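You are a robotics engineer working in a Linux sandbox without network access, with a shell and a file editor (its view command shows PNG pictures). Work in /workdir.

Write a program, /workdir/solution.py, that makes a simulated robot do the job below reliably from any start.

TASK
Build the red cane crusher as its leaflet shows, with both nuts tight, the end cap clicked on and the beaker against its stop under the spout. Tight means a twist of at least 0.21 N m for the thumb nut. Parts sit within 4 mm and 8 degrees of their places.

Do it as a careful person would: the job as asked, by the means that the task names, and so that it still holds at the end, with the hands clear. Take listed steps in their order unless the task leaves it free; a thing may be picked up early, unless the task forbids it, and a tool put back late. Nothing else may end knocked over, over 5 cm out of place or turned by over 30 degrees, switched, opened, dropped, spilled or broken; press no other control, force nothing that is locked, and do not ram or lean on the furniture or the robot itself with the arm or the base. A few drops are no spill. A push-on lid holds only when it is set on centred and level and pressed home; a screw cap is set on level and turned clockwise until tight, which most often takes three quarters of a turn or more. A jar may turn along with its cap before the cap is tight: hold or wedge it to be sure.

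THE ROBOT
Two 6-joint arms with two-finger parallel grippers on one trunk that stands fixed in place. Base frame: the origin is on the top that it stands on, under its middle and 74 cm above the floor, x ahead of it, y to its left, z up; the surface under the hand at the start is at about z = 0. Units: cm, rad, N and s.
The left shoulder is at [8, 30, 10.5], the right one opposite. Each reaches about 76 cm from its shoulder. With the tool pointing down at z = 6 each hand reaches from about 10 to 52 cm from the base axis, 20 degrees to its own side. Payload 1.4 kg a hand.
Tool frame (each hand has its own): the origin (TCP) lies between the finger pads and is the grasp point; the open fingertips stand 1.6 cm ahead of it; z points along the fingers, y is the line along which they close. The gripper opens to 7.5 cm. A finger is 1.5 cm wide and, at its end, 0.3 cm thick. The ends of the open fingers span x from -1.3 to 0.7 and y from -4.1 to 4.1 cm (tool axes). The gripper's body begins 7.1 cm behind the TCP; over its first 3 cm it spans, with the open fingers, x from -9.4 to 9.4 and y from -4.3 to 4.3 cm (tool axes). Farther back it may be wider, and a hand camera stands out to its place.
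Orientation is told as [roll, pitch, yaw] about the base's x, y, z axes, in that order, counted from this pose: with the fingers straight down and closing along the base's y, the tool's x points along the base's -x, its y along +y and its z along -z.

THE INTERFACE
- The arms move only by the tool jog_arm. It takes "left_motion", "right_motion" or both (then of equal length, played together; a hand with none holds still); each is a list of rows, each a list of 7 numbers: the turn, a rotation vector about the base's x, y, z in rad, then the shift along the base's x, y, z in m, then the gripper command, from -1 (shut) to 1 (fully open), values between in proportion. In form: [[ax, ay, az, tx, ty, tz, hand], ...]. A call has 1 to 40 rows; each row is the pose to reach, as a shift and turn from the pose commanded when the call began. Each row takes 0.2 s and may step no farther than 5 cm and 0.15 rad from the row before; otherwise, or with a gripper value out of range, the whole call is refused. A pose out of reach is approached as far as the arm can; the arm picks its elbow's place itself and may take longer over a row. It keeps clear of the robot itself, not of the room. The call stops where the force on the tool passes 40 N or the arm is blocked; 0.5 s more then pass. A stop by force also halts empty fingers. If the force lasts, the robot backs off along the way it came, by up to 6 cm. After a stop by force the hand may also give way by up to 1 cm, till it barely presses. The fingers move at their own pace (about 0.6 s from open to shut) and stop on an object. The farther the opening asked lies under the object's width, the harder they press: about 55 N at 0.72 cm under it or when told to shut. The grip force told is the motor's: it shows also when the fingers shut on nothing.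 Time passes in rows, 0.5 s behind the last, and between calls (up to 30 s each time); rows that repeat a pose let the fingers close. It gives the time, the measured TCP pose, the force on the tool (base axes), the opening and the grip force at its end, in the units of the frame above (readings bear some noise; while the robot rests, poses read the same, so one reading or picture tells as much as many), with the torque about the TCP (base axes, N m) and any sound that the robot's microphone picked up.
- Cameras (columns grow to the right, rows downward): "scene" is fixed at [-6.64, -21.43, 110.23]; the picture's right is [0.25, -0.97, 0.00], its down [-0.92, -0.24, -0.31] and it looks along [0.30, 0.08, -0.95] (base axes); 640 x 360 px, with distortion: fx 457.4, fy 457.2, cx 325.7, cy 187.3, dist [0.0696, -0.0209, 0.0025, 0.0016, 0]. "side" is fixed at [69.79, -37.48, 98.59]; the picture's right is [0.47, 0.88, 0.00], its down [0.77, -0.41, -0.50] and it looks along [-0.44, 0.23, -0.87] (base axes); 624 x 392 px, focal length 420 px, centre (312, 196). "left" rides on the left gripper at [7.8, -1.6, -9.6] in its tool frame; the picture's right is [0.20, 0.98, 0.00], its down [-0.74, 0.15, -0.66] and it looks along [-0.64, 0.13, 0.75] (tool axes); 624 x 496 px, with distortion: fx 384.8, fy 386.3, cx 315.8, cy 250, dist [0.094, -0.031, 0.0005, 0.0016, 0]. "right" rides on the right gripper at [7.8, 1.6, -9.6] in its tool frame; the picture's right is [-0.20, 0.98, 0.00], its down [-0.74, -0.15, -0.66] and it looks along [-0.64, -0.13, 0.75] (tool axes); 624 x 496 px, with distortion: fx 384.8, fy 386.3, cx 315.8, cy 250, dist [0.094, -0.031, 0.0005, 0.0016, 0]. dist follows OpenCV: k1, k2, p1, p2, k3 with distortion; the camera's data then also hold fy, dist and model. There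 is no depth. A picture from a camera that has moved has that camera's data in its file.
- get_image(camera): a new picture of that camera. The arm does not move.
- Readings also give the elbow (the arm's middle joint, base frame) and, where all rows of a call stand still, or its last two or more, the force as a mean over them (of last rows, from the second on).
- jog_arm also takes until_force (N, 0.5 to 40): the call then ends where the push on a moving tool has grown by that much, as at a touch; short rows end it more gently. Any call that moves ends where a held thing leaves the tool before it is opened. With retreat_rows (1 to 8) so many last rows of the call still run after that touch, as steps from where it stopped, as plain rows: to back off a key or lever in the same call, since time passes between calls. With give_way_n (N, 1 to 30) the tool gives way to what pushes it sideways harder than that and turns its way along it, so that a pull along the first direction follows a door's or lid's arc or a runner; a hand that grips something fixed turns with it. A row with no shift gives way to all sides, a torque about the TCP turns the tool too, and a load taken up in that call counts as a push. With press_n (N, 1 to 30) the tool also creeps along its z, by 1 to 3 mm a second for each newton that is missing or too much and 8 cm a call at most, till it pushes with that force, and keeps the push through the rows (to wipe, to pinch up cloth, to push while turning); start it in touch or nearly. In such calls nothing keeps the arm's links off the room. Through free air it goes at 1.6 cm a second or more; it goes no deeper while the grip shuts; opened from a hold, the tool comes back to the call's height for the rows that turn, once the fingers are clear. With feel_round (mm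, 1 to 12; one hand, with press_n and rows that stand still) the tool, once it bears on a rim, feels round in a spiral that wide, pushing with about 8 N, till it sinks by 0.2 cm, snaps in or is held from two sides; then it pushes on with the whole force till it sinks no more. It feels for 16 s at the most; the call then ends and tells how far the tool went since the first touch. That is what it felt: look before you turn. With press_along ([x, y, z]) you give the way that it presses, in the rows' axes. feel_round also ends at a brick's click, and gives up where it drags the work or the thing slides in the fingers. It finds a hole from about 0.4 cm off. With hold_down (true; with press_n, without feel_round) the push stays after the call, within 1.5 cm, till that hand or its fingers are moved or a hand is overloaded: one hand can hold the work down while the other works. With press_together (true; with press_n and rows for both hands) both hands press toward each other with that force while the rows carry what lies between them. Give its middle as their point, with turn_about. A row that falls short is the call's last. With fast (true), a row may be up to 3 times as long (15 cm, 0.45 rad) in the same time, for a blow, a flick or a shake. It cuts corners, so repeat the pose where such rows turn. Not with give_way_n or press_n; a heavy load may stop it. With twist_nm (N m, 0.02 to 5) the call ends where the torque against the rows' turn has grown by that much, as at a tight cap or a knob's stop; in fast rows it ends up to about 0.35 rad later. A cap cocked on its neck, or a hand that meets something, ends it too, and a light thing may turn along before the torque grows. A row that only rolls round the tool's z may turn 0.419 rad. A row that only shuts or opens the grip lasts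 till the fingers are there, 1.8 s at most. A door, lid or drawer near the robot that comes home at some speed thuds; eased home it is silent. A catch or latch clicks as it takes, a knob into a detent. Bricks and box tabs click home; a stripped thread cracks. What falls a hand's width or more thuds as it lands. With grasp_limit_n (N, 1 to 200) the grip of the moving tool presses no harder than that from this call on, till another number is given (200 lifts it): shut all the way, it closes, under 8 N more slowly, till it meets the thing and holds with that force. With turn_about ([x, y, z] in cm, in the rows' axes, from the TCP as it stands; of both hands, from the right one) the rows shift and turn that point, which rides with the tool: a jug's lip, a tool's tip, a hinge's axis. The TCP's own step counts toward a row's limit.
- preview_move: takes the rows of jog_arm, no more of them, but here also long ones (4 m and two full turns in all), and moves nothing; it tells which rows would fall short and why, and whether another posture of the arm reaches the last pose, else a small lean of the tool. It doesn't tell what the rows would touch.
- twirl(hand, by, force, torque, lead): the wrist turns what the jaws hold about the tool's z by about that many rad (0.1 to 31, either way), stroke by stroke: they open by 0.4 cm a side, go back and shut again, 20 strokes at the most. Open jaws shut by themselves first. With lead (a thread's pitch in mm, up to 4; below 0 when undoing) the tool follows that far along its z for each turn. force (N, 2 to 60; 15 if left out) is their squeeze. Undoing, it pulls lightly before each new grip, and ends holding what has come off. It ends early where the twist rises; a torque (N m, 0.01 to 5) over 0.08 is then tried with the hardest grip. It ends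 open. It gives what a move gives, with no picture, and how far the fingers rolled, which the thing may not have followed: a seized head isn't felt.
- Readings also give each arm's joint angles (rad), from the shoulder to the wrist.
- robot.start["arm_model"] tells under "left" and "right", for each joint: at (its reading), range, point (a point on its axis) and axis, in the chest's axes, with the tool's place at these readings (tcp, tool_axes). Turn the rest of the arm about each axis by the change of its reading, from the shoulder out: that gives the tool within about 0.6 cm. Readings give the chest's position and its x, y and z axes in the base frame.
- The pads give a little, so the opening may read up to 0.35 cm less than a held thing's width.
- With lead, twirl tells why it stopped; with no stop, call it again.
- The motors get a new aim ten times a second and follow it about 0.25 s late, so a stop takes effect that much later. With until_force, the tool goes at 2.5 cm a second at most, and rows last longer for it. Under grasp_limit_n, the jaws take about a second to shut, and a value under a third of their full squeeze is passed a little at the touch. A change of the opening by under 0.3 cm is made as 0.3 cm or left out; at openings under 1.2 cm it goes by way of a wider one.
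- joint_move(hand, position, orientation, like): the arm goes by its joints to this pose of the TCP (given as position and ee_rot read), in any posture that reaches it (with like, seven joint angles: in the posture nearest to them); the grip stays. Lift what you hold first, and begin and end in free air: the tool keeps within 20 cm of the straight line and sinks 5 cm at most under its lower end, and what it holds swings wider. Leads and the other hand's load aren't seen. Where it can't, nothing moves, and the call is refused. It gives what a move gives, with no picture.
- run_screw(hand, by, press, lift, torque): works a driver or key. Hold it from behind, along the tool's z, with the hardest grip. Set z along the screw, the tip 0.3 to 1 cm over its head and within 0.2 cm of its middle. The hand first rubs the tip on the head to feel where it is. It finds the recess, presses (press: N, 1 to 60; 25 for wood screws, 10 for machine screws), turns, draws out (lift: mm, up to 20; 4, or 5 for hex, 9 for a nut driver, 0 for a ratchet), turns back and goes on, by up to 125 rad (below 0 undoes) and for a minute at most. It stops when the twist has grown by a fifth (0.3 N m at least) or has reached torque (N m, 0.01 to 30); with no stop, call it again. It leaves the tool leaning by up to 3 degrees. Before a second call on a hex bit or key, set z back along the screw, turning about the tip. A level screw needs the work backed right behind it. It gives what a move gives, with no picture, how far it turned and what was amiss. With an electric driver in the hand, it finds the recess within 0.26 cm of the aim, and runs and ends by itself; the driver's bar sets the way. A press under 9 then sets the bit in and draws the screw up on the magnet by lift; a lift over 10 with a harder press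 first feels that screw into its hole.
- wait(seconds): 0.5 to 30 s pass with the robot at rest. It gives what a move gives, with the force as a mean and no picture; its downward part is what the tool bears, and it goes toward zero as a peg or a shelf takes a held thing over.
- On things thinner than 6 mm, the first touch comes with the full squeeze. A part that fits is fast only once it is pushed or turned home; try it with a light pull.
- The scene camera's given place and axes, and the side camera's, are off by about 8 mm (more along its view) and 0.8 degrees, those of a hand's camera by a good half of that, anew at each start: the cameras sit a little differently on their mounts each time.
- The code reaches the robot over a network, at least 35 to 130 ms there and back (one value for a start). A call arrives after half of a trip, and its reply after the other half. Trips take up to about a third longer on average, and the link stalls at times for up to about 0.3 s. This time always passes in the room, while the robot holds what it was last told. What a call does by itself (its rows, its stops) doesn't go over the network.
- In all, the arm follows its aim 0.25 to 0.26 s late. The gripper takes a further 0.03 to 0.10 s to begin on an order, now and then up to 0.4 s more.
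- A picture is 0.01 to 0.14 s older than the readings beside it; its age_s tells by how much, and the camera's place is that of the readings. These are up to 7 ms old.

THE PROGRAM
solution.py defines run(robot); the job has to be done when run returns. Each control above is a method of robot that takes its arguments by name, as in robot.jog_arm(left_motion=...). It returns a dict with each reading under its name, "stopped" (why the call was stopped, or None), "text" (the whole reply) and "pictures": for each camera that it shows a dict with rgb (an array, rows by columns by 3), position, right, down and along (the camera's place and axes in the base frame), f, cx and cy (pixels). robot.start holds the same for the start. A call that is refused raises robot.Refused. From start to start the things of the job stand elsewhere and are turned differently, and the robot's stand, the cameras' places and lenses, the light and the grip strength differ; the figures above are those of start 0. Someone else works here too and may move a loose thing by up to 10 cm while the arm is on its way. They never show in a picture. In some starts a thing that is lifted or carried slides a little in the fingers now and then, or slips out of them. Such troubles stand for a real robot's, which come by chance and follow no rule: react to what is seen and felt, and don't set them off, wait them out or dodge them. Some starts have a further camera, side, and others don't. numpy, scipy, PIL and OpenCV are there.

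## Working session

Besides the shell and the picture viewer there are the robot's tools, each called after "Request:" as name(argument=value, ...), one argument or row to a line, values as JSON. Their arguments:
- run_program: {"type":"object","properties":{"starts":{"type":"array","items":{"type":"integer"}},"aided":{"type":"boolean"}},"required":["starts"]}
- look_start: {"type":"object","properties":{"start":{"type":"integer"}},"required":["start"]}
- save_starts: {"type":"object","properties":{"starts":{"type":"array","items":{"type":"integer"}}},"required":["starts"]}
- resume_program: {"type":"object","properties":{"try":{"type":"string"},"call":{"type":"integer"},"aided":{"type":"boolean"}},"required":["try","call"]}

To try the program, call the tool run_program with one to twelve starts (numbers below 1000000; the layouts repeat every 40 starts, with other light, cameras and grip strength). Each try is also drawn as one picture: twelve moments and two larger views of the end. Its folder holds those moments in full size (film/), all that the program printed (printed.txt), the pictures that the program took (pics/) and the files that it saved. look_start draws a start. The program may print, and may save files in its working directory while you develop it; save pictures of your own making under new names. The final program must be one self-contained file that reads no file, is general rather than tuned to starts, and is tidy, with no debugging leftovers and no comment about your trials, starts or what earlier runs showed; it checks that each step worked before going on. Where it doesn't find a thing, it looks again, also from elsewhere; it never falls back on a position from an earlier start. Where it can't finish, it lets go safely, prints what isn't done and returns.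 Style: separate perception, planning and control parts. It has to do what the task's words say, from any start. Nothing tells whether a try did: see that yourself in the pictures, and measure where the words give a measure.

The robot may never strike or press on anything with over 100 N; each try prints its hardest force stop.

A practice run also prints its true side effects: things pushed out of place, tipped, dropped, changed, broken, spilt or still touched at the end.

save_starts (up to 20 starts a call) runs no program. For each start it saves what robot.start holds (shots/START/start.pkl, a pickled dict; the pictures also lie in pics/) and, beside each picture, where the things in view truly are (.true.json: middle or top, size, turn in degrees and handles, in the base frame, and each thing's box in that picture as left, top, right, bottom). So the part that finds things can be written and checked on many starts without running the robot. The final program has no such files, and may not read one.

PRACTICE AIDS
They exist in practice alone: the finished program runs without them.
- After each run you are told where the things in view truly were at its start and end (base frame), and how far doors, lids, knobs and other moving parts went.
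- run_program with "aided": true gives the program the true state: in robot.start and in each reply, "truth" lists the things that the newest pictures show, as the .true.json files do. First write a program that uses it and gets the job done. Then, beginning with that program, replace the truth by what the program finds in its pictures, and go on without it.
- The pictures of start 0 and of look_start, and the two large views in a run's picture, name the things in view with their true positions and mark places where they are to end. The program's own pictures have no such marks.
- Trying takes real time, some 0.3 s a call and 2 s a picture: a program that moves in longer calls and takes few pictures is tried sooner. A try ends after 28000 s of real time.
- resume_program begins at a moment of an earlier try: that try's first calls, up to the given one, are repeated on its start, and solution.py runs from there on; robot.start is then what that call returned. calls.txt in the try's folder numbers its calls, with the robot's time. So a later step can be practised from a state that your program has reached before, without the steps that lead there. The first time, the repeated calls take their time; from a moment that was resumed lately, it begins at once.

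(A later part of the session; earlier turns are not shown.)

```bash
cd /workdir; cat > src/k_work.py <<'E'
class Worker(Hands):
    """Takes parts up and fits them, guided by the hands' cameras."""

    def sighted(self, part, pictures, span):
        """Corrects a loose part's pose by fresh pictures. Tells how well it then agrees with them."""
        shape, screens = part.kind.shape, self.scene.screens([part])
        steps = np.arange(-span, span + 0.01, 0.06)
        at = seek(shape, part.frame.world(), pictures[-1:], lattice(steps, steps, [0]), screens)[1]
        flat = abs(at[2, 2]) > 0.997
        cov = doubt(np.array([1, 1, 5] if flat else [4, 4, 5]) * DEG, (0.4, 0.4, 0.15))
        weight, fit, frame = refine(shape, at, pictures, screens, cov, (3, 3, 3, 2.5, 2, 1.6))
        log("sighted", part.kind.name, carry(frame.at, shape.middle) - part.middle(), round(weight), fit)
        if fit > 0.5:
            part.frame = frame
        return fit

    def pick(self, part, leg):
        hand, drive = leg.hand, self.drive
        grasp = part.frame.world() @ leg.hold
        opening, back = self.approach(hand, part, leg.grip, grasp)
        self.go(hand, self.arms[hand].joints_for(shifted(grasp, back)), opening)
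        for share, span in ((0.3, 1.0), (0.0, 0.3)):
            before = part.frame.world()
            if self.sighted(part, [drive.picture(hand)], span) < 0.5:
                raise Trouble(f"the {part.kind.name} is not where it was")
            grasp = follows(part.kind, before, part.frame.world(), leg.grip.point) @ grasp
            drive.reach(hand, shifted(grasp, share * back))
        log("at grasp", step_between(drive.tool(hand), grasp)[3:])
        self.close_on(hand, part, leg.grip)
        drive.lift(hand, 2.5, part.kind.mass)

    def observe(self, hand, points, posture):
        """Brings the other hand's camera to a view of points at which this hand is to work, from another side."""
        other, arm = OTHER[hand], self.arms[hand]
        balls = tuple(np.concatenate(both) for both in zip(*[self.balls(hand, q) for q in posture]))
        space = Space(self.arms[other], hand_balls(other, FULL_OPENING), self.scene.solids(), (balls[0], balls[1] + 1))
        eye = carry(arm.tool(posture[0]), arm.mount()[:3, 3])
        q = side_view(space, self.drive.lenses[other], self.balls(hand, posture[0]), points, eye, self.scene.screens(),
                      self.drive.joints(other), self.rng)
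        if q is not None and travel_between(q, self.drive.joints(other)) > 0.02:
            self.go(other, q, FULL_OPENING, tidy=False)
        return q is not None

    def measure(self, hand, both):
        """Finds the held part and the crusher in fresh pictures. Returns the pose that takes the world as the pictures
        show it to the world as this arm's model has it."""
        part, scene = self.held[hand], self.scene
        pictures = [self.drive.picture(each) for each in [hand, OTHER[hand]][:1 + both]]
        modelled, part.frame.parent = pictures[0].frame.at, pictures[0].frame
        scene.base.frame.cov = doubt(np.array([0.02, 0.02, 0.3]) * DEG, (0.1, 0.1, 0.01))
        things = [scene.base, part] + [each for each in scene.parts if each.fitted]
        priors = {frame: frame.at for frame in [p.frame for p in pictures] + [t.frame for t in things]}
        for picture in pictures:
            picture.frame.cov = doubt(0.5 * DEG, 0.2)
        for reaches in ((14,), (5, 3, 3), (2.5, 2, 1.6)):
            screens = {thing: scene.screens([thing]) + (part.screens() if thing is not part else []) for thing in things}
            outlines = [(thing, Outline(picture, thing.kind.shape, thing.frame, screens[thing]))
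                        for picture in pictures for thing in things if picture.faces(thing.middle(), thing.kind.shape.size)]
            settle([o for thing, o in outlines if reaches[0] < 10 or thing in (scene.base, part)], priors, reaches,
                   keep=reaches[0] < 3)
        log("measure", [(t.kind.name[:3], o.picture.hand[0], *np.round(agreement([o]), 2).tolist()) for t, o in outlines
                        if t in (scene.base, part)], "bias", *[step_between(priors[p.frame], p.frame.at) * [57, 57, 57, 1, 1, 1] for p in pictures])
        self.outlines = [o for _, o in outlines]
        return modelled @ inverse(pictures[0].frame.at)


E
cat >> src/h_plan.py <<'E'
def follows(kind, before, after, point):
    """The motion of a part from one pose to another, a round one's turn about its axis left out."""
    if kind.fold == 1:
        return after @ inverse(before)
    start = carry(before, point)
    return shifted(turn_about(start, rot_onto(before[:3, 2], after[:3, 2])), carry(after, point) - start)


def side_view(space, lens, worker, points, eye, screens, present, rng):
    """A posture from which an arm's camera sees points well, across the line of sight from another eye; or None."""
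    arm, middle = space.arm, points.mean(0)
    q = np.r_[[present], view_postures(space, middle[None], (14, 38), rng, 150)]
    merits = []
    for posture in q:
        picture = imagined(space, lens, posture, worker)
        seen = picture.shows(points, 60, 0.3)
        seen[seen] = unhidden(points[seen], picture.eye(), screens)
        ray = picture.eye() - middle
        across = norm(np.cross(unit(ray), unit(eye - middle))) * ramp(unit(ray)[2], -0.1, 0.3)
        merits.append(seen.mean() * across / max(norm(ray), 18))
    merits[0] *= 1.3 * (space.clearance(present)[0] > 1.5)
    log("side view", np.max(merits) * 18, int(np.argmax(merits)))
    return q[np.argmax(merits)] if max(merits) > 0.003 else None


def seat_postures(arm, solids, in_tool, opening, seat, poses):
    """The best of a held part's poses in its seat, with the arm's postures there and above it."""
    space = Space(arm, hand_balls(arm.hand, min(opening + 0.6, FULL_OPENING)), solids)
    tools = poses @ inverse(in_tool)
    for sunk in (0.0, 0.15, 0.3):
        efforts = posture_efforts(space, tools, (seat.drop + sunk, (seat.drop + seat.travel + sunk) / 2, seat.travel + 0.6))
        if np.isfinite(efforts).any():
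            return poses[efforts.argmin()]
    raise Trouble(f"the {seat.kind.name} cannot be brought to its seat as it is held")


E
python3 - <<'E'
s=open('/workdir/src/h_path.py').read()
a=s.index('def plan_views');b=s.index('    def sighting(picture):')
s=s[:a]+'''def view_postures(space, points, distances, rng, count):
    """Free postures, drawn at random, in which the arm's camera looks at one of the points past the fingers."""
    arm, many = space.arm, 60 * count
    turns = rng.uniform([-np.pi, -1.5, -0.5], [np.pi, 0.8, 0.5], (many, 3))
    axes = rot_about(Z, turns[:, 0]) @ rot_about(Y, turns[:, 1]) @ rot_about(X, turns[:, 2]) @ TOOL_DOWN
    rays = unit(rng.uniform([-0.2, -0.36, 1], [0.2, -0.1, 1], (many, 3))) @ arm.mount()[:3, :3].T
    sights = rays * rng.uniform(*distances, (many, 1)) + arm.mount()[:3, 3]
    q = arm.joints_for(pose(points[rng.integers(len(points), size=many)] - (axes @ sights[..., None])[..., 0], axes))
    q = q[arm.room(q) > 0.07][:6 * count]
    return q[space.clearance(q) > 2.5][:count]


def imagined(space, lens, posture, other_arm):
    """The picture, but for its pixels, that an arm's camera would take in a posture."""
    arm = space.arm
    balls = tuple(np.concatenate(both) for both in zip(arm.balls(posture, space.riding), other_arm))
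    return Picture(lens, arm.hand, posture, Frame(arm.tool(posture) @ arm.mount(), None), balls)


def plan_views(space, lens, points, count, distances, rng, screens=(), earlier=(), start=None, tries=60):
    """Postures from which the arm's camera sees the points well, each from another side than the views before it,
    in the order in which to take them. `earlier` are pictures that were taken already."""
    q = view_postures(space, points, distances, rng, tries)

'''+s[b:]
a=s.index('    def imagined(posture):');b=s.index('    if not len(q):')
s=s[:a]+s[b:]
s=s.replace("[sighting(imagined(posture)) for posture in q]))","[sighting(imagined(space, lens, posture, space.other_arm))\n                                                         for posture in q]))")
open('/workdir/src/h_path.py','w').write(s)
s=open('/workdir/src/f_find.py').read()
s=s.replace('''    def middle(self):
''','''    def screens(self):
        """Its solids that surely hide what lies behind them."""
        at = self.frame.world()
        return [solid.moved(at) for solid in self.kind.shape.fine if solid.half.max() > 0.5 and solid.half.min() > 0.2]

    def middle(self):
''')
s=s.replace('''                + [s.moved(part.frame.world()) for part in [self.base] + self.parts if part not in without
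                   for s in part.kind.shape.fine if s.half.max() > 0.5 and s.half.min() > 0.2])''','''                + [s for part in [self.base] + self.parts if part not in without for s in part.screens()])''')
open('/workdir/src/f_find.py','w').write(s)
s=open('/workdir/src/i_drive.py').read()
s=s.rstrip()+'''

    def reach(self, hand, goal, speed=5.0):
        """Takes the tool straight to a pose nearby."""
        stopped = self.play(hand, self.line(hand, goal, step=0.2 * speed))
        if stopped:
            raise Trouble(f"the {hand} arm stopped on its way ({stopped})")

    def lift(self, hand, height, load):
        self.reach(hand, shifted(self.tool(hand), height * Z))
        self.load[hand] = load


'''
open('/workdir/src/i_drive.py','w').write(s)
E
cat >> dev/devrun.py <<'E'
NPIC=[0]
def snap(outlines,name,centre=None,half=5.):
    """drawn outlines, one panel a picture"""
    ims=[]
    for p in dict.fromkeys(o.picture for o in outlines):
        if centre is None: c,k=p.size/2,1.
        else: c,dep=p.project(centre);k=250/(half*p.focal[0]/dep)
        A=np.array([[-k,0,250+k*c[0]],[0,-k,250+k*c[1]]]);im=cv2.warpAffine((255*(p.rgb[:,:,::-1]/255.)**0.8).astype(np.uint8),A,(500,500),flags=cv2.INTER_CUBIC)
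        for o in outlines:
            if o.picture is p and len(o.rows):
                for x in o.lay()[1]@A[:,:2].T+A[:,2]: cv2.circle(im,tuple(np.round(x*16).astype(int)),11,(255,255,0),-1,cv2.LINE_AA,4)
        ims.append(im)
    NPIC[0]+=1;cv2.imwrite('v%03d_%s.jpg'%(NPIC[0],name),np.hstack(ims))
REC=[]
def record(drive):
    play=drive.play
    def logged(hand,*a,**k):
        r=play(hand,*a,**k);R=drive.readings
        REC.append(dict(hand=hand,aim=drive.aim[hand].copy(),read=drive.read(hand),f=R[hand+'_ft_force'],m=R[hand+'_moment'],load=drive.load[hand],stop=r,t=R['time_s']));pickle.dump(REC,open('rec.pkl','wb'));return r
    drive.play=logged
E
cat > tmp/e1.py <<'E'
def run(robot):
    robot=Spy(robot);W=Worker(robot);d=W.drive;record(d);s=dev_setup(robot,W);S=W.scene
    try:
        seat=SEATS[0];part=sorted([p for p in S.parts if p.kind is BUSH and p.frame.at[2,2]>.99],key=lambda p:norm(p.middle()-S.base.middle()))[0]
        leg=Handling(W.arms,S,part).first_leg(seat);h=leg.hand;arm=W.arms[h]
        W.pick(part,leg)
        poses=S.base.frame.at@pose(seat.place)@spin(np.arange(48)*np.pi/24)
        goal=seat_postures(arm,S.solids(),W.in_tool(h),d.opening(h),seat,poses)
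        hover=arm.joints_for(shifted(goal,(seat.travel+1.2)*Z)@inverse(W.in_tool(h)))
        W.go(h,hover)
        pts=goal[:3,3]+lattice((-1,1),(-1,1),(1.2,2.5))
        both=W.observe(h,pts,[hover,arm.joints_for(goal@inverse(W.in_tool(h)))])
        def look(name):
            part.frame.cov=part.frame.cov+doubt(.5*DEG,.03)
            B=W.measure(h,both);snap(W.outlines,name,part.middle(),4)
            at=inverse(S.base.frame.at)@part.frame.world();log(name,'off',at[:3,3]-seat.place,'tilt',at[:2,2]/DEG,'in tool',carry(W.in_tool(h),(0,0,1.4)),'sd',np.sqrt(np.diag(part.frame.cov))[3:])
            return B@follows(BUSH,part.frame.world(),S.base.frame.at@pose(seat.place),(0,0,0))@inverse(B)@d.tool(h)
        T=look('high');tip=inverse(W.in_tool(h))
        def miss(T): return carry(d.tool(h),W.in_tool(h)[:3,3])-carry(T,W.in_tool(h)[:3,3])
        d.reach(h,shifted(T,(seat.travel+.35)*Z));log('miss',miss(T));T=look('low');log('miss',miss(T))
        trim=np.zeros(3)
        for k in range(10):
            up=d.line(h,shifted(T,trim+(seat.travel+1.5)*Z),step=.8);dn=d.line(h,shifted(T,trim+0.2*Z),start=arm.tool(up[-1]),step=.7)
            d.play(h,[*up,up[-1],*dn]);m=miss(T);log('peck',k,m,d.readings[h+'_ft_force'])
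            if m[2]>.85: trim[:2]-=.7*m[:2]
            if k in(0,3,9): look('peck')
        for k in range(4):
            off=.25*heading(k*np.pi/2);d.reach(h,shifted(T,(seat.travel+1.2)*Z+off));d.reach(h,shifted(T,(seat.travel+.2)*Z+off));m0=miss(T);t0=d.readings['time_s']
            d.play(h,[d.aimed(h)]*3,press_n=8,feel_round=5,press_along=[0,0,-1]);log('feel',k,m0,miss(T),d.readings['time_s']-t0,d.readings['text'][:300].replace('\n',' '));d.aim[h]=d.read(h)
            look('feel')
        W.let_go(h);d.reach(h,shifted(d.tool(h),2.5*Z));d.picture(h)
    except Trouble as e: print(e)
E
./mk.sh tmp/e1.py
```

```text
(no output)
```

Request:
run_program(
  starts=[3,8,19],
  aided=true,
)

```text
start 3: the program ran to its end; ended at 131 s after 57 calls; force stops 0; side effects: none; picture: runs/013_start3/film.png
truly, at the start (base frame, cm): crusher base middle [28.2, 4.1, 9.3], turned -91.0 degrees; juice beaker middle [27.0, 30.5, 3.6], turned 79.0 degrees; brass bush middle [28.0, 46.3, 2.1], turned 34.0 degrees; brass bush middle [41.1, 32.7, 2.2], turned -24.0 degrees; brass bush middle [26.3, 22.7, 2.1], turned 54.0 degrees; brass bush middle [16.1, 43.6, 2.1], turned 161.0 degrees; brass bush middle [16.4, 27.6, 2.1], turned -100.0 degrees; brass bush middle [16.2, 37.5, 2.1], turned -53.0 degrees; long roll middle [47.5, 35.2, 2.2], turned -175.0 degrees; short roll middle [29.7, 39.3, 6.9], turned -37.0 degrees; short roll middle [35.0, 22.0, 6.9], turned -114.0 degrees; spacer sleeve middle [33.5, -32.7, 5.4], turned -90.0 degrees; spacer sleeve middle [33.5, -38.5, 5.4], turned -90.0 degrees; top plate middle [41.0, -27.5, 2.6], turned -90.0 degrees; gear middle [27.9, -33.8, 2.2], turned 95.0 degrees; gear middle [27.0, -26.5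, 2.2], turned -90.0 degrees
truly, at the end (base frame, cm): crusher base middle [28.2, 4.1, 9.3], turned -91.0 degrees; juice beaker middle [27.0, 30.5, 3.6], turned 79.0 degrees; brass bush middle [28.0, 46.3, 2.1], turned 34.0 degrees; brass bush middle [41.1, 32.7, 2.2], turned -24.0 degrees; brass bush middle [34.3, 2.3, 9.1], turned 44.0 degrees; brass bush middle [16.1, 43.6, 2.1], turned 161.0 degrees; brass bush middle [16.4, 27.6, 2.1], turned -100.0 degrees; brass bush middle [16.2, 37.5, 2.1], turned -53.0 degrees; long roll middle [47.5, 35.2, 2.2], turned -175.0 degrees; short roll middle [29.7, 39.3, 6.9], turned -37.0 degrees; short roll middle [35.0, 22.0, 6.9], turned -114.0 degrees; spacer sleeve middle [33.5, -32.7, 5.4], turned -90.0 degrees; spacer sleeve middle [33.5, -38.5, 5.4], turned -90.0 degrees; top plate middle [41.0, -27.5, 2.6], turned -90.0 degrees; gear middle [27.9, -33.8, 2.2], turned 95.0 degrees; gear middle [27.0, -26.5, 2.2], turned -90.0 degrees

start 8: the program ran to its end; ended at 140 s after 58 calls; force stops 0; side effects: none; picture: runs/013_start8/film.png
truly, at the start (base frame, cm): crusher base middle [29.3, -6.4, 9.3], turned -88.0 degrees; juice beaker middle [28.6, 10.5, 3.6], turned 77.0 degrees; brass bush middle [26.6, 22.6, 2.1], turned -179.0 degrees; brass bush middle [38.7, 38.4, 0.9], turned -158.0 degrees; brass bush middle [44.0, 11.1, 2.1], turned -106.0 degrees; brass bush middle [44.0, 17.9, 2.1], turned -101.0 degrees; brass bush middle [20.4, 13.2, 2.1], turned -42.0 degrees; brass bush middle [17.9, 19.5, 2.1], turned -150.0 degrees; long roll middle [35.1, 25.2, 8.4], turned -139.0 degrees; short roll middle [32.8, 33.3, 6.9], turned -111.0 degrees; short roll middle [33.7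, 7.4, 2.2], turned -90.0 degrees; spacer sleeve middle [33.5, -42.7, 5.4], turned -90.0 degrees; spacer sleeve middle [33.5, -48.5, 5.4], turned -90.0 degrees; top plate middle [41.0, -37.5, 2.6], turned -90.0 degrees; gear middle [21.5, -22.3, 1.8], turned -180.0 degrees; gear middle [27.0, -36.5, 2.2], turned -90.0 degrees
truly, at the end (base frame, cm): crusher base middle [29.3, -6.4, 9.3], turned -88.0 degrees; juice beaker middle [28.6, 10.5, 3.6], turned 77.0 degrees; brass bush middle [26.6, 22.7, 2.1], turned -179.0 degrees; brass bush middle [38.7, 38.4, 0.9], turned -158.0 degrees; brass bush middle [44.0, 11.2, 2.1], turned -106.0 degrees; brass bush middle [44.0, 18.0, 2.1], turned -101.0 degrees; brass bush middle [34.2, -6.2, 9.1], turned -118.0 degrees; brass bush middle [17.9, 19.5, 2.1], turned -150.0 degrees; long roll middle [35.1, 25.2, 8.4], turned -139.0 degrees; short roll middle [32.8, 33.3, 6.9], turned -111.0 degrees; short roll middle [33.7, 7.4, 2.1], turned -90.0 degrees; spacer sleeve middle [33.5, -42.7, 5.4], turned -90.0 degrees; spacer sleeve middle [33.5, -48.5, 5.4], turned -90.0 degrees; top plate middle [41.0, -37.5, 2.6], turned -90.0 degrees; gear middle [21.5, -22.3, 1.8], turned -180.0 degrees; gear middle [27.0, -36.5, 2.2], turned -90.0 degrees

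start 19: the program ran to its end; ended at 132 s after 57 calls; force stops 0; side effects: crush base is still touched; picture: runs/013_start19/film.png
truly, at the start (base frame, cm): crusher base middle [31.1, -5.9, 9.3], turned -92.0 degrees; juice beaker middle [25.1, 12.5, 3.6], turned 118.0 degrees; brass bush middle [40.6, 41.9, 0.9], turned -107.0 degrees; brass bush middle [20.7, 19.3, 2.1], turned 97.0 degrees; brass bush middle [42.7, 8.5, 1.1], turned 154.0 degrees; brass bush middle [17.9, 36.2, 2.1], turned -102.0 degrees; brass bush middle [28.4, 35.0, 2.1], turned -4.0 degrees; brass bush middle [31.6, 28.5, 2.1], turned 151.0 degrees; long roll middle [48.9, 24.2, 2.1], turned -168.0 degrees; short roll middle [26.6, 21.2, 6.9], turned 138.0 degrees; short roll middle [35.1, 13.9, 6.9], turned 144.0 degrees; spacer sleeve middle [30.3, -43.5, 5.4], turned -104.0 degrees; spacer sleeve middle [29.0, -49.1, 5.4], turned -104.0 degrees; top plate middle [38.9, -40.2, 2.6], turned -104.0 degrees; gear middle [42.9, -26.2, 2.0], turned 174.0 degrees; gear middle [24.3, -40.5, 2.2], turned 42.0 degrees
truly, at the end (base frame, cm): crusher base middle [31.1, -5.9, 9.3], turned -92.0 degrees; juice beaker middle [25.1, 12.5, 3.6], turned 118.0 degrees; brass bush middle [40.6, 41.9, 0.9], turned -107.0 degrees; brass bush middle [34.2, -4.6, 9.1], turned 12.0 degrees; brass bush middle [42.7, 8.5, 1.1], turned 154.0 degrees; brass bush middle [17.9, 36.2, 2.1], turned -102.0 degrees; brass bush middle [28.4, 35.0, 2.1], turned -4.0 degrees; brass bush middle [31.6, 28.5, 2.1], turned 151.0 degrees; long roll middle [48.9, 24.2, 2.1], turned -168.0 degrees; short roll middle [26.6, 21.2, 6.9], turned 138.0 degrees; short roll middle [35.1, 13.9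, 6.9], turned 144.0 degrees; spacer sleeve middle [30.3, -43.5, 5.4], turned -104.0 degrees; spacer sleeve middle [29.0, -49.1, 5.4], turned -104.0 degrees; top plate middle [38.9, -40.2, 2.6], turned -104.0 degrees; gear middle [42.9, -26.2, 2.0], turned 174.0 degrees; gear middle [24.3, -40.5, 2.2], turned 42.0 degrees
```

```bash
cd /workdir; cat runs/013_start8/log.txt | cut -c1-330; ls runs/013_start8
```

```text
start 8 /workdir/runs/013_start8
plan bush 0.4 0.9
sighted bush [ 0.1   0.03 -0.09] 109 0.84
sighted bush [ 0.09  0.08 -0.01] 122 0.82
at grasp [ 0.   -0.09 -0.08]
closed bush -0.13 50.2
side view 0.58 67
measure [('bas', 'l', 0.58, 623.53), ('bus', 'l', 0.7, 95.22), ('bas', 'r', 0.55, 963.38), ('bus', 'r', 0.46, 25.68)] bias [ 0.19 -0.26 -0.01 -0.08 -0.14 -0.01] [ 0.09  0.   -0.08 -0.02  0.03 -0.03]
high off [-0.08 -0.11  2.52] tilt [0.23 0.18] in tool [0.22 0.04 0.97] sd [0.02 0.01 0.04]
miss [-0.09  0.1   1.45]
measure [('bas', 'l', 0.58, 629.58), ('bus', 'l', 0.74, 96.2), ('bas', 'r', 0.53, 929.83), ('bus', 'r', 0.36, 26.3)] bias [ 0.22 -0.08  0.12 -0.03 -0.08 -0.08] [-0.07 -0.22 -0.1  -0.09  0.02  0.02]
low off [-0.16 -0.12  1.36] tilt [0.53 0.63] in tool [0.23 0.03 0.95] sd [0.01 0.01 0.03]
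miss [-0.12  0.16  1.36]
peck 0 [-0.02 -0.06  0.45] [1.9, -1.9, 5.5]
measure [('bas', 'l', 0.57, 611.6), ('bus', 'l', 0.69, 75.07), ('bas', 'r', 0.52, 912.7), ('bus', 'r', 0.23, 11.68)] bias [ 0.1  -0.02  0.16  0.05 -0.04  0.01] [-0.12 -0.24 -0.1  -0.1   0.02  0.05]
peck off [0.05 0.03 0.55] tilt [-0.07  0.42] in tool [0.23 0.03 0.95] sd [0.02 0.01 0.04]
peck 1 [-0.   -0.01  0.45] [2.4, -2.2, 4.9]
peck 2 [-0.01  0.06  0.43] [2.4, -2.5, 5.8]
peck 3 [-0.06 -0.    0.41] [1.7, -2.0, 5.9]
measure [('bas', 'l', 0.56, 615.46), ('bus', 'l', 0.72, 73.94), ('bas', 'r', 0.52, 911.05), ('bus', 'r', 0.28, 9.36)] bias [ 0.12 -0.01  0.19  0.08 -0.03  0.05] [-0.06 -0.36 -0.08 -0.12 -0.   -0.01]
peck off [-0.01  0.02  0.56] tilt [-0.15  0.43] in tool [0.23 0.03 0.94] sd [0.02 0.01 0.04]
peck 4 [0.01 0.05 0.45] [0.7, -1.7, 6.5]
peck 5 [-0.11 -0.02  0.44] [2.7, -1.3, 5.7]
peck 6 [-0.1  -0.01  0.43] [1.4, -1.6, 5.5]
peck 7 [ 0.01 -0.    0.43] [2.0, -2.7, 6.4]
peck 8 [-0.01 -0.01  0.45] [2.0, -2.1, 5.5]
peck 9 [ 0.01 -0.06  0.42] [1.4, -2.0, 6.2]
measure [('bas', 'l', 0.57, 610.37), ('bus', 'l', 0.43, 74.97), ('bas', 'r', 0.53, 915.79), ('bus', 'r', 0.23, 11.65)] bias [ 0.03 -0.03  0.22  0.07 -0.04  0.03] [ 0.04 -0.27 -0.04 -0.08  0.03 -0.08]
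peck off [0.06 0.05 0.55] tilt [-0.41  0.21] in tool [0.26 0.02 0.94] sd [0.02 0.01 0.04]
  ! 38 jog_arm [('the left tool went since the first touch', [0.07, 0.0, 0.01])]
feel 0 [0.13 0.14 1.19] [0.23 0.02 0.28] 17.6 time_s: 78.5 left_position: [34.24, -6.67, 11.29] left_ee_rot: [-0.035, -0.423, -0.864] left_ft_force: [-5.4, 3.3, 9.3] left_mean force: [-1.21, 0.69, 8.83] left_moment: [0.15, 0.01, 0.05] left_opening: 2.37 left_grip_force: 49.9 left_joint angles: [0.904, 0.525, 0.0, 1.218, 0.974, 1
measure [('bas', 'l', 0.58, 600.69), ('bus', 'l', 0.45, 74.92), ('bas', 'r', 0.53, 917.56), ('bus', 'r', 0.19, 10.71)] bias [-0.19 -0.21  0.05 -0.03 -0.1   0.09] [-0.03 -0.32 -0.09 -0.1   0.03 -0.02]
feel off [0.11 0.14 0.52] tilt [-0.5   1.62] in tool [0.26 0.02 0.94] sd [0.02 0.01 0.04]
  ! 43 jog_arm [('the left tool went since the first touch', [-0.59, -0.12, -0.44])]
feel 1 [0.56 0.06 0.91] [-0.19 -0.23  0.32] 16.8 time_s: 97.9 left_position: [33.6, -6.9, 11.37] left_ee_rot: [0.032, -0.494, -0.893] left_ft_force: [1.2, 1.5, 10.9] left_mean force: [-0.44, 0.65, 8.68] left_moment: [0.01, 0.11, -0.11] left_opening: 2.21 left_grip_force: 55.8 left_joint angles: [0.944, 0.445, 0.0, 1.354, 0.85, 1
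measure [('bas', 'l', 0.52, 612.51), ('bus', 'l', 0.66, 69.9), ('bas', 'r', 0.52, 899.72), ('bus', 'r', 0.21, 7.05)] bias [-0.   -0.53  0.67  0.15  0.02  0.13] [ 0.1  -0.1  -0.07 -0.05  0.05 -0.08]
feel off [0.1  0.06 0.69] tilt [-0.85 -3.72] in tool [0.21 0.02 0.9 ] sd [0.02 0.01 0.04]
  ! 48 jog_arm [('the left tool went since the first touch', [0.39, -0.12, -0.01])]
feel 2 [-1.13  0.51  0.76] [-0.85  0.29  0.71] 16.8 time_s: 116.9 left_position: [33.13, -6.49, 11.7] left_ee_rot: [0.0, -0.398, -0.878] left_ft_force: [1.9, 1.8, 11.7] left_mean force: [-0.57, 0.75, 8.97] left_moment: [0.08, 0.09, -0.03] left_opening: 2.21 left_grip_force: 55.4 left_joint angles: [0.935, 0.518, 0.0, 1.208, 1.01
measure [('bas', 'l', 0.49, 628.82), ('bus', 'l', 0.7, 87.11), ('bas', 'r', 0.53, 908.53), ('bus', 'r', 0.06, 8.53)] bias [ 0.17 -0.46  0.56  0.14  0.05  0.12] [ 0.   -0.33 -0.11 -0.13  0.02 -0.03]
feel off [-0.5  -0.59  1.04] tilt [2.7  0.72] in tool [0.21 0.02 0.88] sd [0.02 0.01 0.04]
  ! 53 jog_arm [('the left tool went since the first touch', [0.68, 0.42, -0.34])]
feel 3 [-0.54 -0.44  0.78] [ 0.19 -0.02  0.36] 16.8 time_s: 135.9 left_position: [34.21, -6.65, 11.38] left_ee_rot: [-0.058, -0.443, -0.846] left_ft_force: [-3.4, 1.9, 5.2] left_mean force: [-0.75, 0.61, 8.71] left_moment: [0.06, -0.06, 0.05] left_opening: 2.21 left_grip_force: 55.6 left_joint angles: [0.897, 0.501, 0.0, 1.258, 
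measure [('bas', 'l', 0.58, 605.44), ('bus', 'l', 0.65, 70.3), ('bas', 'r', 0.54, 917.42), ('bus', 'r', 0.15, 10.83)] bias [-0.13 -0.26  0.07 -0.03 -0.12  0.06] [ 0.   -0.27 -0.05 -0.08  0.03 -0.03]
feel off [0.14 0.14 0.66] tilt [-1.11  1.94] in tool [0.19 0.03 0.87] sd [0.02 0.01 0.04]
calls.txt
film
film.png
log.txt
meta.pkl
pics
printed.txt
rec.pkl
solution.py
v001_high.jpg
v002_low.jpg
v003_peck.jpg
v004_peck.jpg
v005_peck.jpg
v006_feel.jpg
v007_feel.jpg
v008_feel.jpg
v009_feel.jpg
```

```bash
cd /workdir; for s in 3 19; do grep -v -e '^measure' -e '^feel' -e '!' runs/013_start$s/log.txt | cut -c1-130; done; python3 - <<'E'
import cv2,numpy as np
ims=[cv2.imread(f'/workdir/runs/013_start{s}/{n}.jpg') for s,n in((8,'v002_low'),(3,'v002_low'),(19,'v003_peck'))]
cv2.imwrite('/workdir/tmp/a.png',np.vstack(ims))
E
```

```text
start 3 /workdir/runs/013_start3
plan bush 0.3 0.7
sighted bush [ 0.01 -0.18 -0.04] 105 0.78
sighted bush [0.01 0.01 0.01] 123 0.7
at grasp [-0.01 -0.08 -0.14]
closed bush -0.3 52.6
side view 0.57 93
high off [-0.   -0.26  2.47] tilt [0.93 0.35] in tool [0.19 0.   1.08] sd [0.02 0.01 0.04]
miss [-0.03  0.05  1.31]
low off [-0.06 -0.09  1.19] tilt [ 0.41 -0.11] in tool [ 0.19 -0.01  1.08] sd [0.02 0.01 0.03]
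miss [-0.08  0.06  1.19]
peck 0 [-0.04  0.05  0.49] [1.8, -0.9, 9.5]
peck off [-0.03  0.02  0.54] tilt [-0.5   0.03] in tool [ 0.19 -0.    1.07] sd [0.02 0.01 0.03]
peck 1 [-0.02  0.08  0.49] [1.7, -1.2, 7.6]
peck 2 [-0.04  0.06  0.52] [1.2, -2.1, 7.5]
peck 3 [-0.04  0.04  0.51] [1.8, -1.0, 6.3]
peck off [-0.07  0.02  0.64] tilt [-0.29  0.06] in tool [ 0.19 -0.    1.07] sd [0.03 0.01 0.04]
peck 4 [-0.01  0.05  0.5 ] [0.7, -1.1, 8.6]
peck 5 [-0.06  0.02  0.52] [1.4, -1.9, 6.9]
peck 6 [-0.07  0.04  0.51] [0.8, -1.5, 7.9]
peck 7 [-0.04  0.01  0.52] [2.2, -1.3, 7.7]
peck 8 [-0.08  0.02  0.5 ] [-0.6, -0.7, 8.5]
peck 9 [-0.11 -0.03  0.51] [0.5, -0.4, 9.4]
peck off [-0.04  0.03  0.63] tilt [-0.63  0.03] in tool [ 0.19 -0.01  1.06] sd [0.03 0.01 0.04]
start 19 /workdir/runs/013_start19
plan bush 0.4 0.9
sighted bush [ 0.09  0.08 -0.1 ] 99 0.79
sighted bush [ 0.13  0.16 -0.02] 112 0.78
at grasp [ 0.04 -0.11 -0.15]
closed bush -0.31 49.4
side view 0.58 72
high off [-0.29 -0.44  2.5 ] tilt [0.76 1.11] in tool [0.36 0.04 1.1 ] sd [0.02 0.01 0.04]
miss [-0.13  0.1   1.41]
low off [-0.1  -0.15  1.49] tilt [0.62 0.04] in tool [0.37 0.02 1.08] sd [0.02 0.01 0.03]
miss [-0.14  0.11  1.49]
peck 0 [-0.03 -0.08  0.38] [1.5, -0.9, 4.3]
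peck off [-0.    0.07  0.45] tilt [-0.15 -0.45] in tool [0.37 0.02 1.08] sd [0.02 0.01 0.03]
peck 1 [-0.04  0.01  0.46] [1.7, -1.1, 1.4]
peck 2 [ 0.03 -0.06  0.4 ] [0.9, -2.5, 5.1]
peck 3 [-0.02  0.01  0.41] [0.7, -0.9, 2.4]
peck off [-0.04  0.02  0.45] tilt [ 0.3  -0.19] in tool [0.36 0.02 1.07] sd [0.02 0.01 0.03]
peck 4 [-0.   -0.08  0.38] [0.1, -1.0, 6.3]
peck 5 [0.02 0.01 0.46] [0.5, -1.4, 1.3]
peck 6 [ 0.08 -0.04  0.38] [1.2, -3.3, 4.4]
peck 7 [-0.04 -0.03  0.44] [0.9, -1.9, 0.7]
peck 8 [ 0.12 -0.02  0.39] [0.6, -1.5, 1.8]
peck 9 [ 0.08 -0.01  0.42] [2.1, -2.6, 4.3]
peck off [0.01 0.06 0.48] tilt [0.65 0.51] in tool [0.33 0.01 1.07] sd [0.03 0.01 0.03]
```

View /workdir/tmp/a.png

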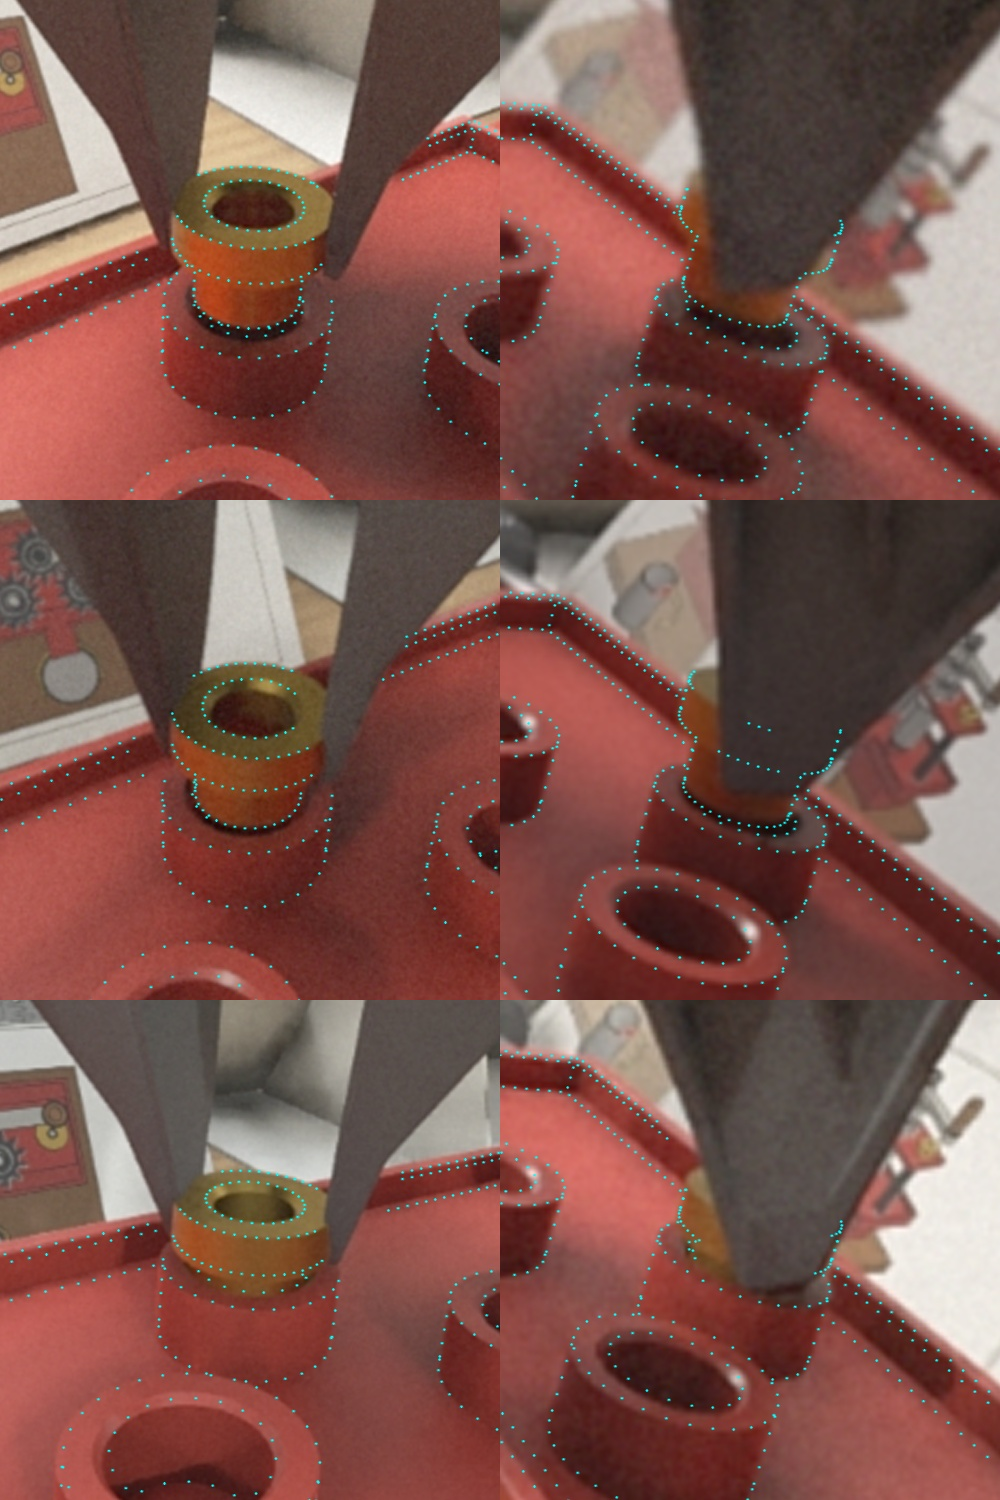

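```bash
cd /workdir
cat > tmp/k1.py <<'E'
exec(open('/workdir/dev/lib.py').read())
A=[];B=[]
for f in glob.glob('/workdir/runs/013_*/rec.pkl'):
    for r in pickle.load(open(f,'rb')):
        a=NOM[r['hand']];J=a.jacobian(r['read'],a.tool(r['read'])[:3,3])
        A.append(r['aim']-r['read']);B.append(-J.T@np.r_[r['m'],np.array(r['f'])/100])
A=np.array(A);B=np.array(B);ok=np.abs(A).max(1)<2*DEG
for j in range(6):
    k=np.polyfit(A[ok,j],B[ok,j],1);print(j,k,np.std(B[ok,j]-np.polyval(k,A[ok,j])),np.percentile(A[ok,j]/DEG,[5,50,95]))
E
python3 tmp/k1.py
```

```text
0 [-22.7    0.02] 0.25361732005350135 [-0.25  0.01  0.25]
1 [-46.76   0.98] 1.3288550702653616 [-0.68  0.01  0.37]
2 [60.96  0.76] 1.1888525708524957 [-0.58  0.12  1.03]
3 [-4.01  0.24] 0.5980523544793085 [-1.01 -0.3   1.53]
4 [ 5.65 -0.  ] 0.10265031093794465 [-0.36  0.01  0.28]
5 [ 0.13 -0.01] 0.044215177026445306 [-0.36 -0.07  0.41]
```

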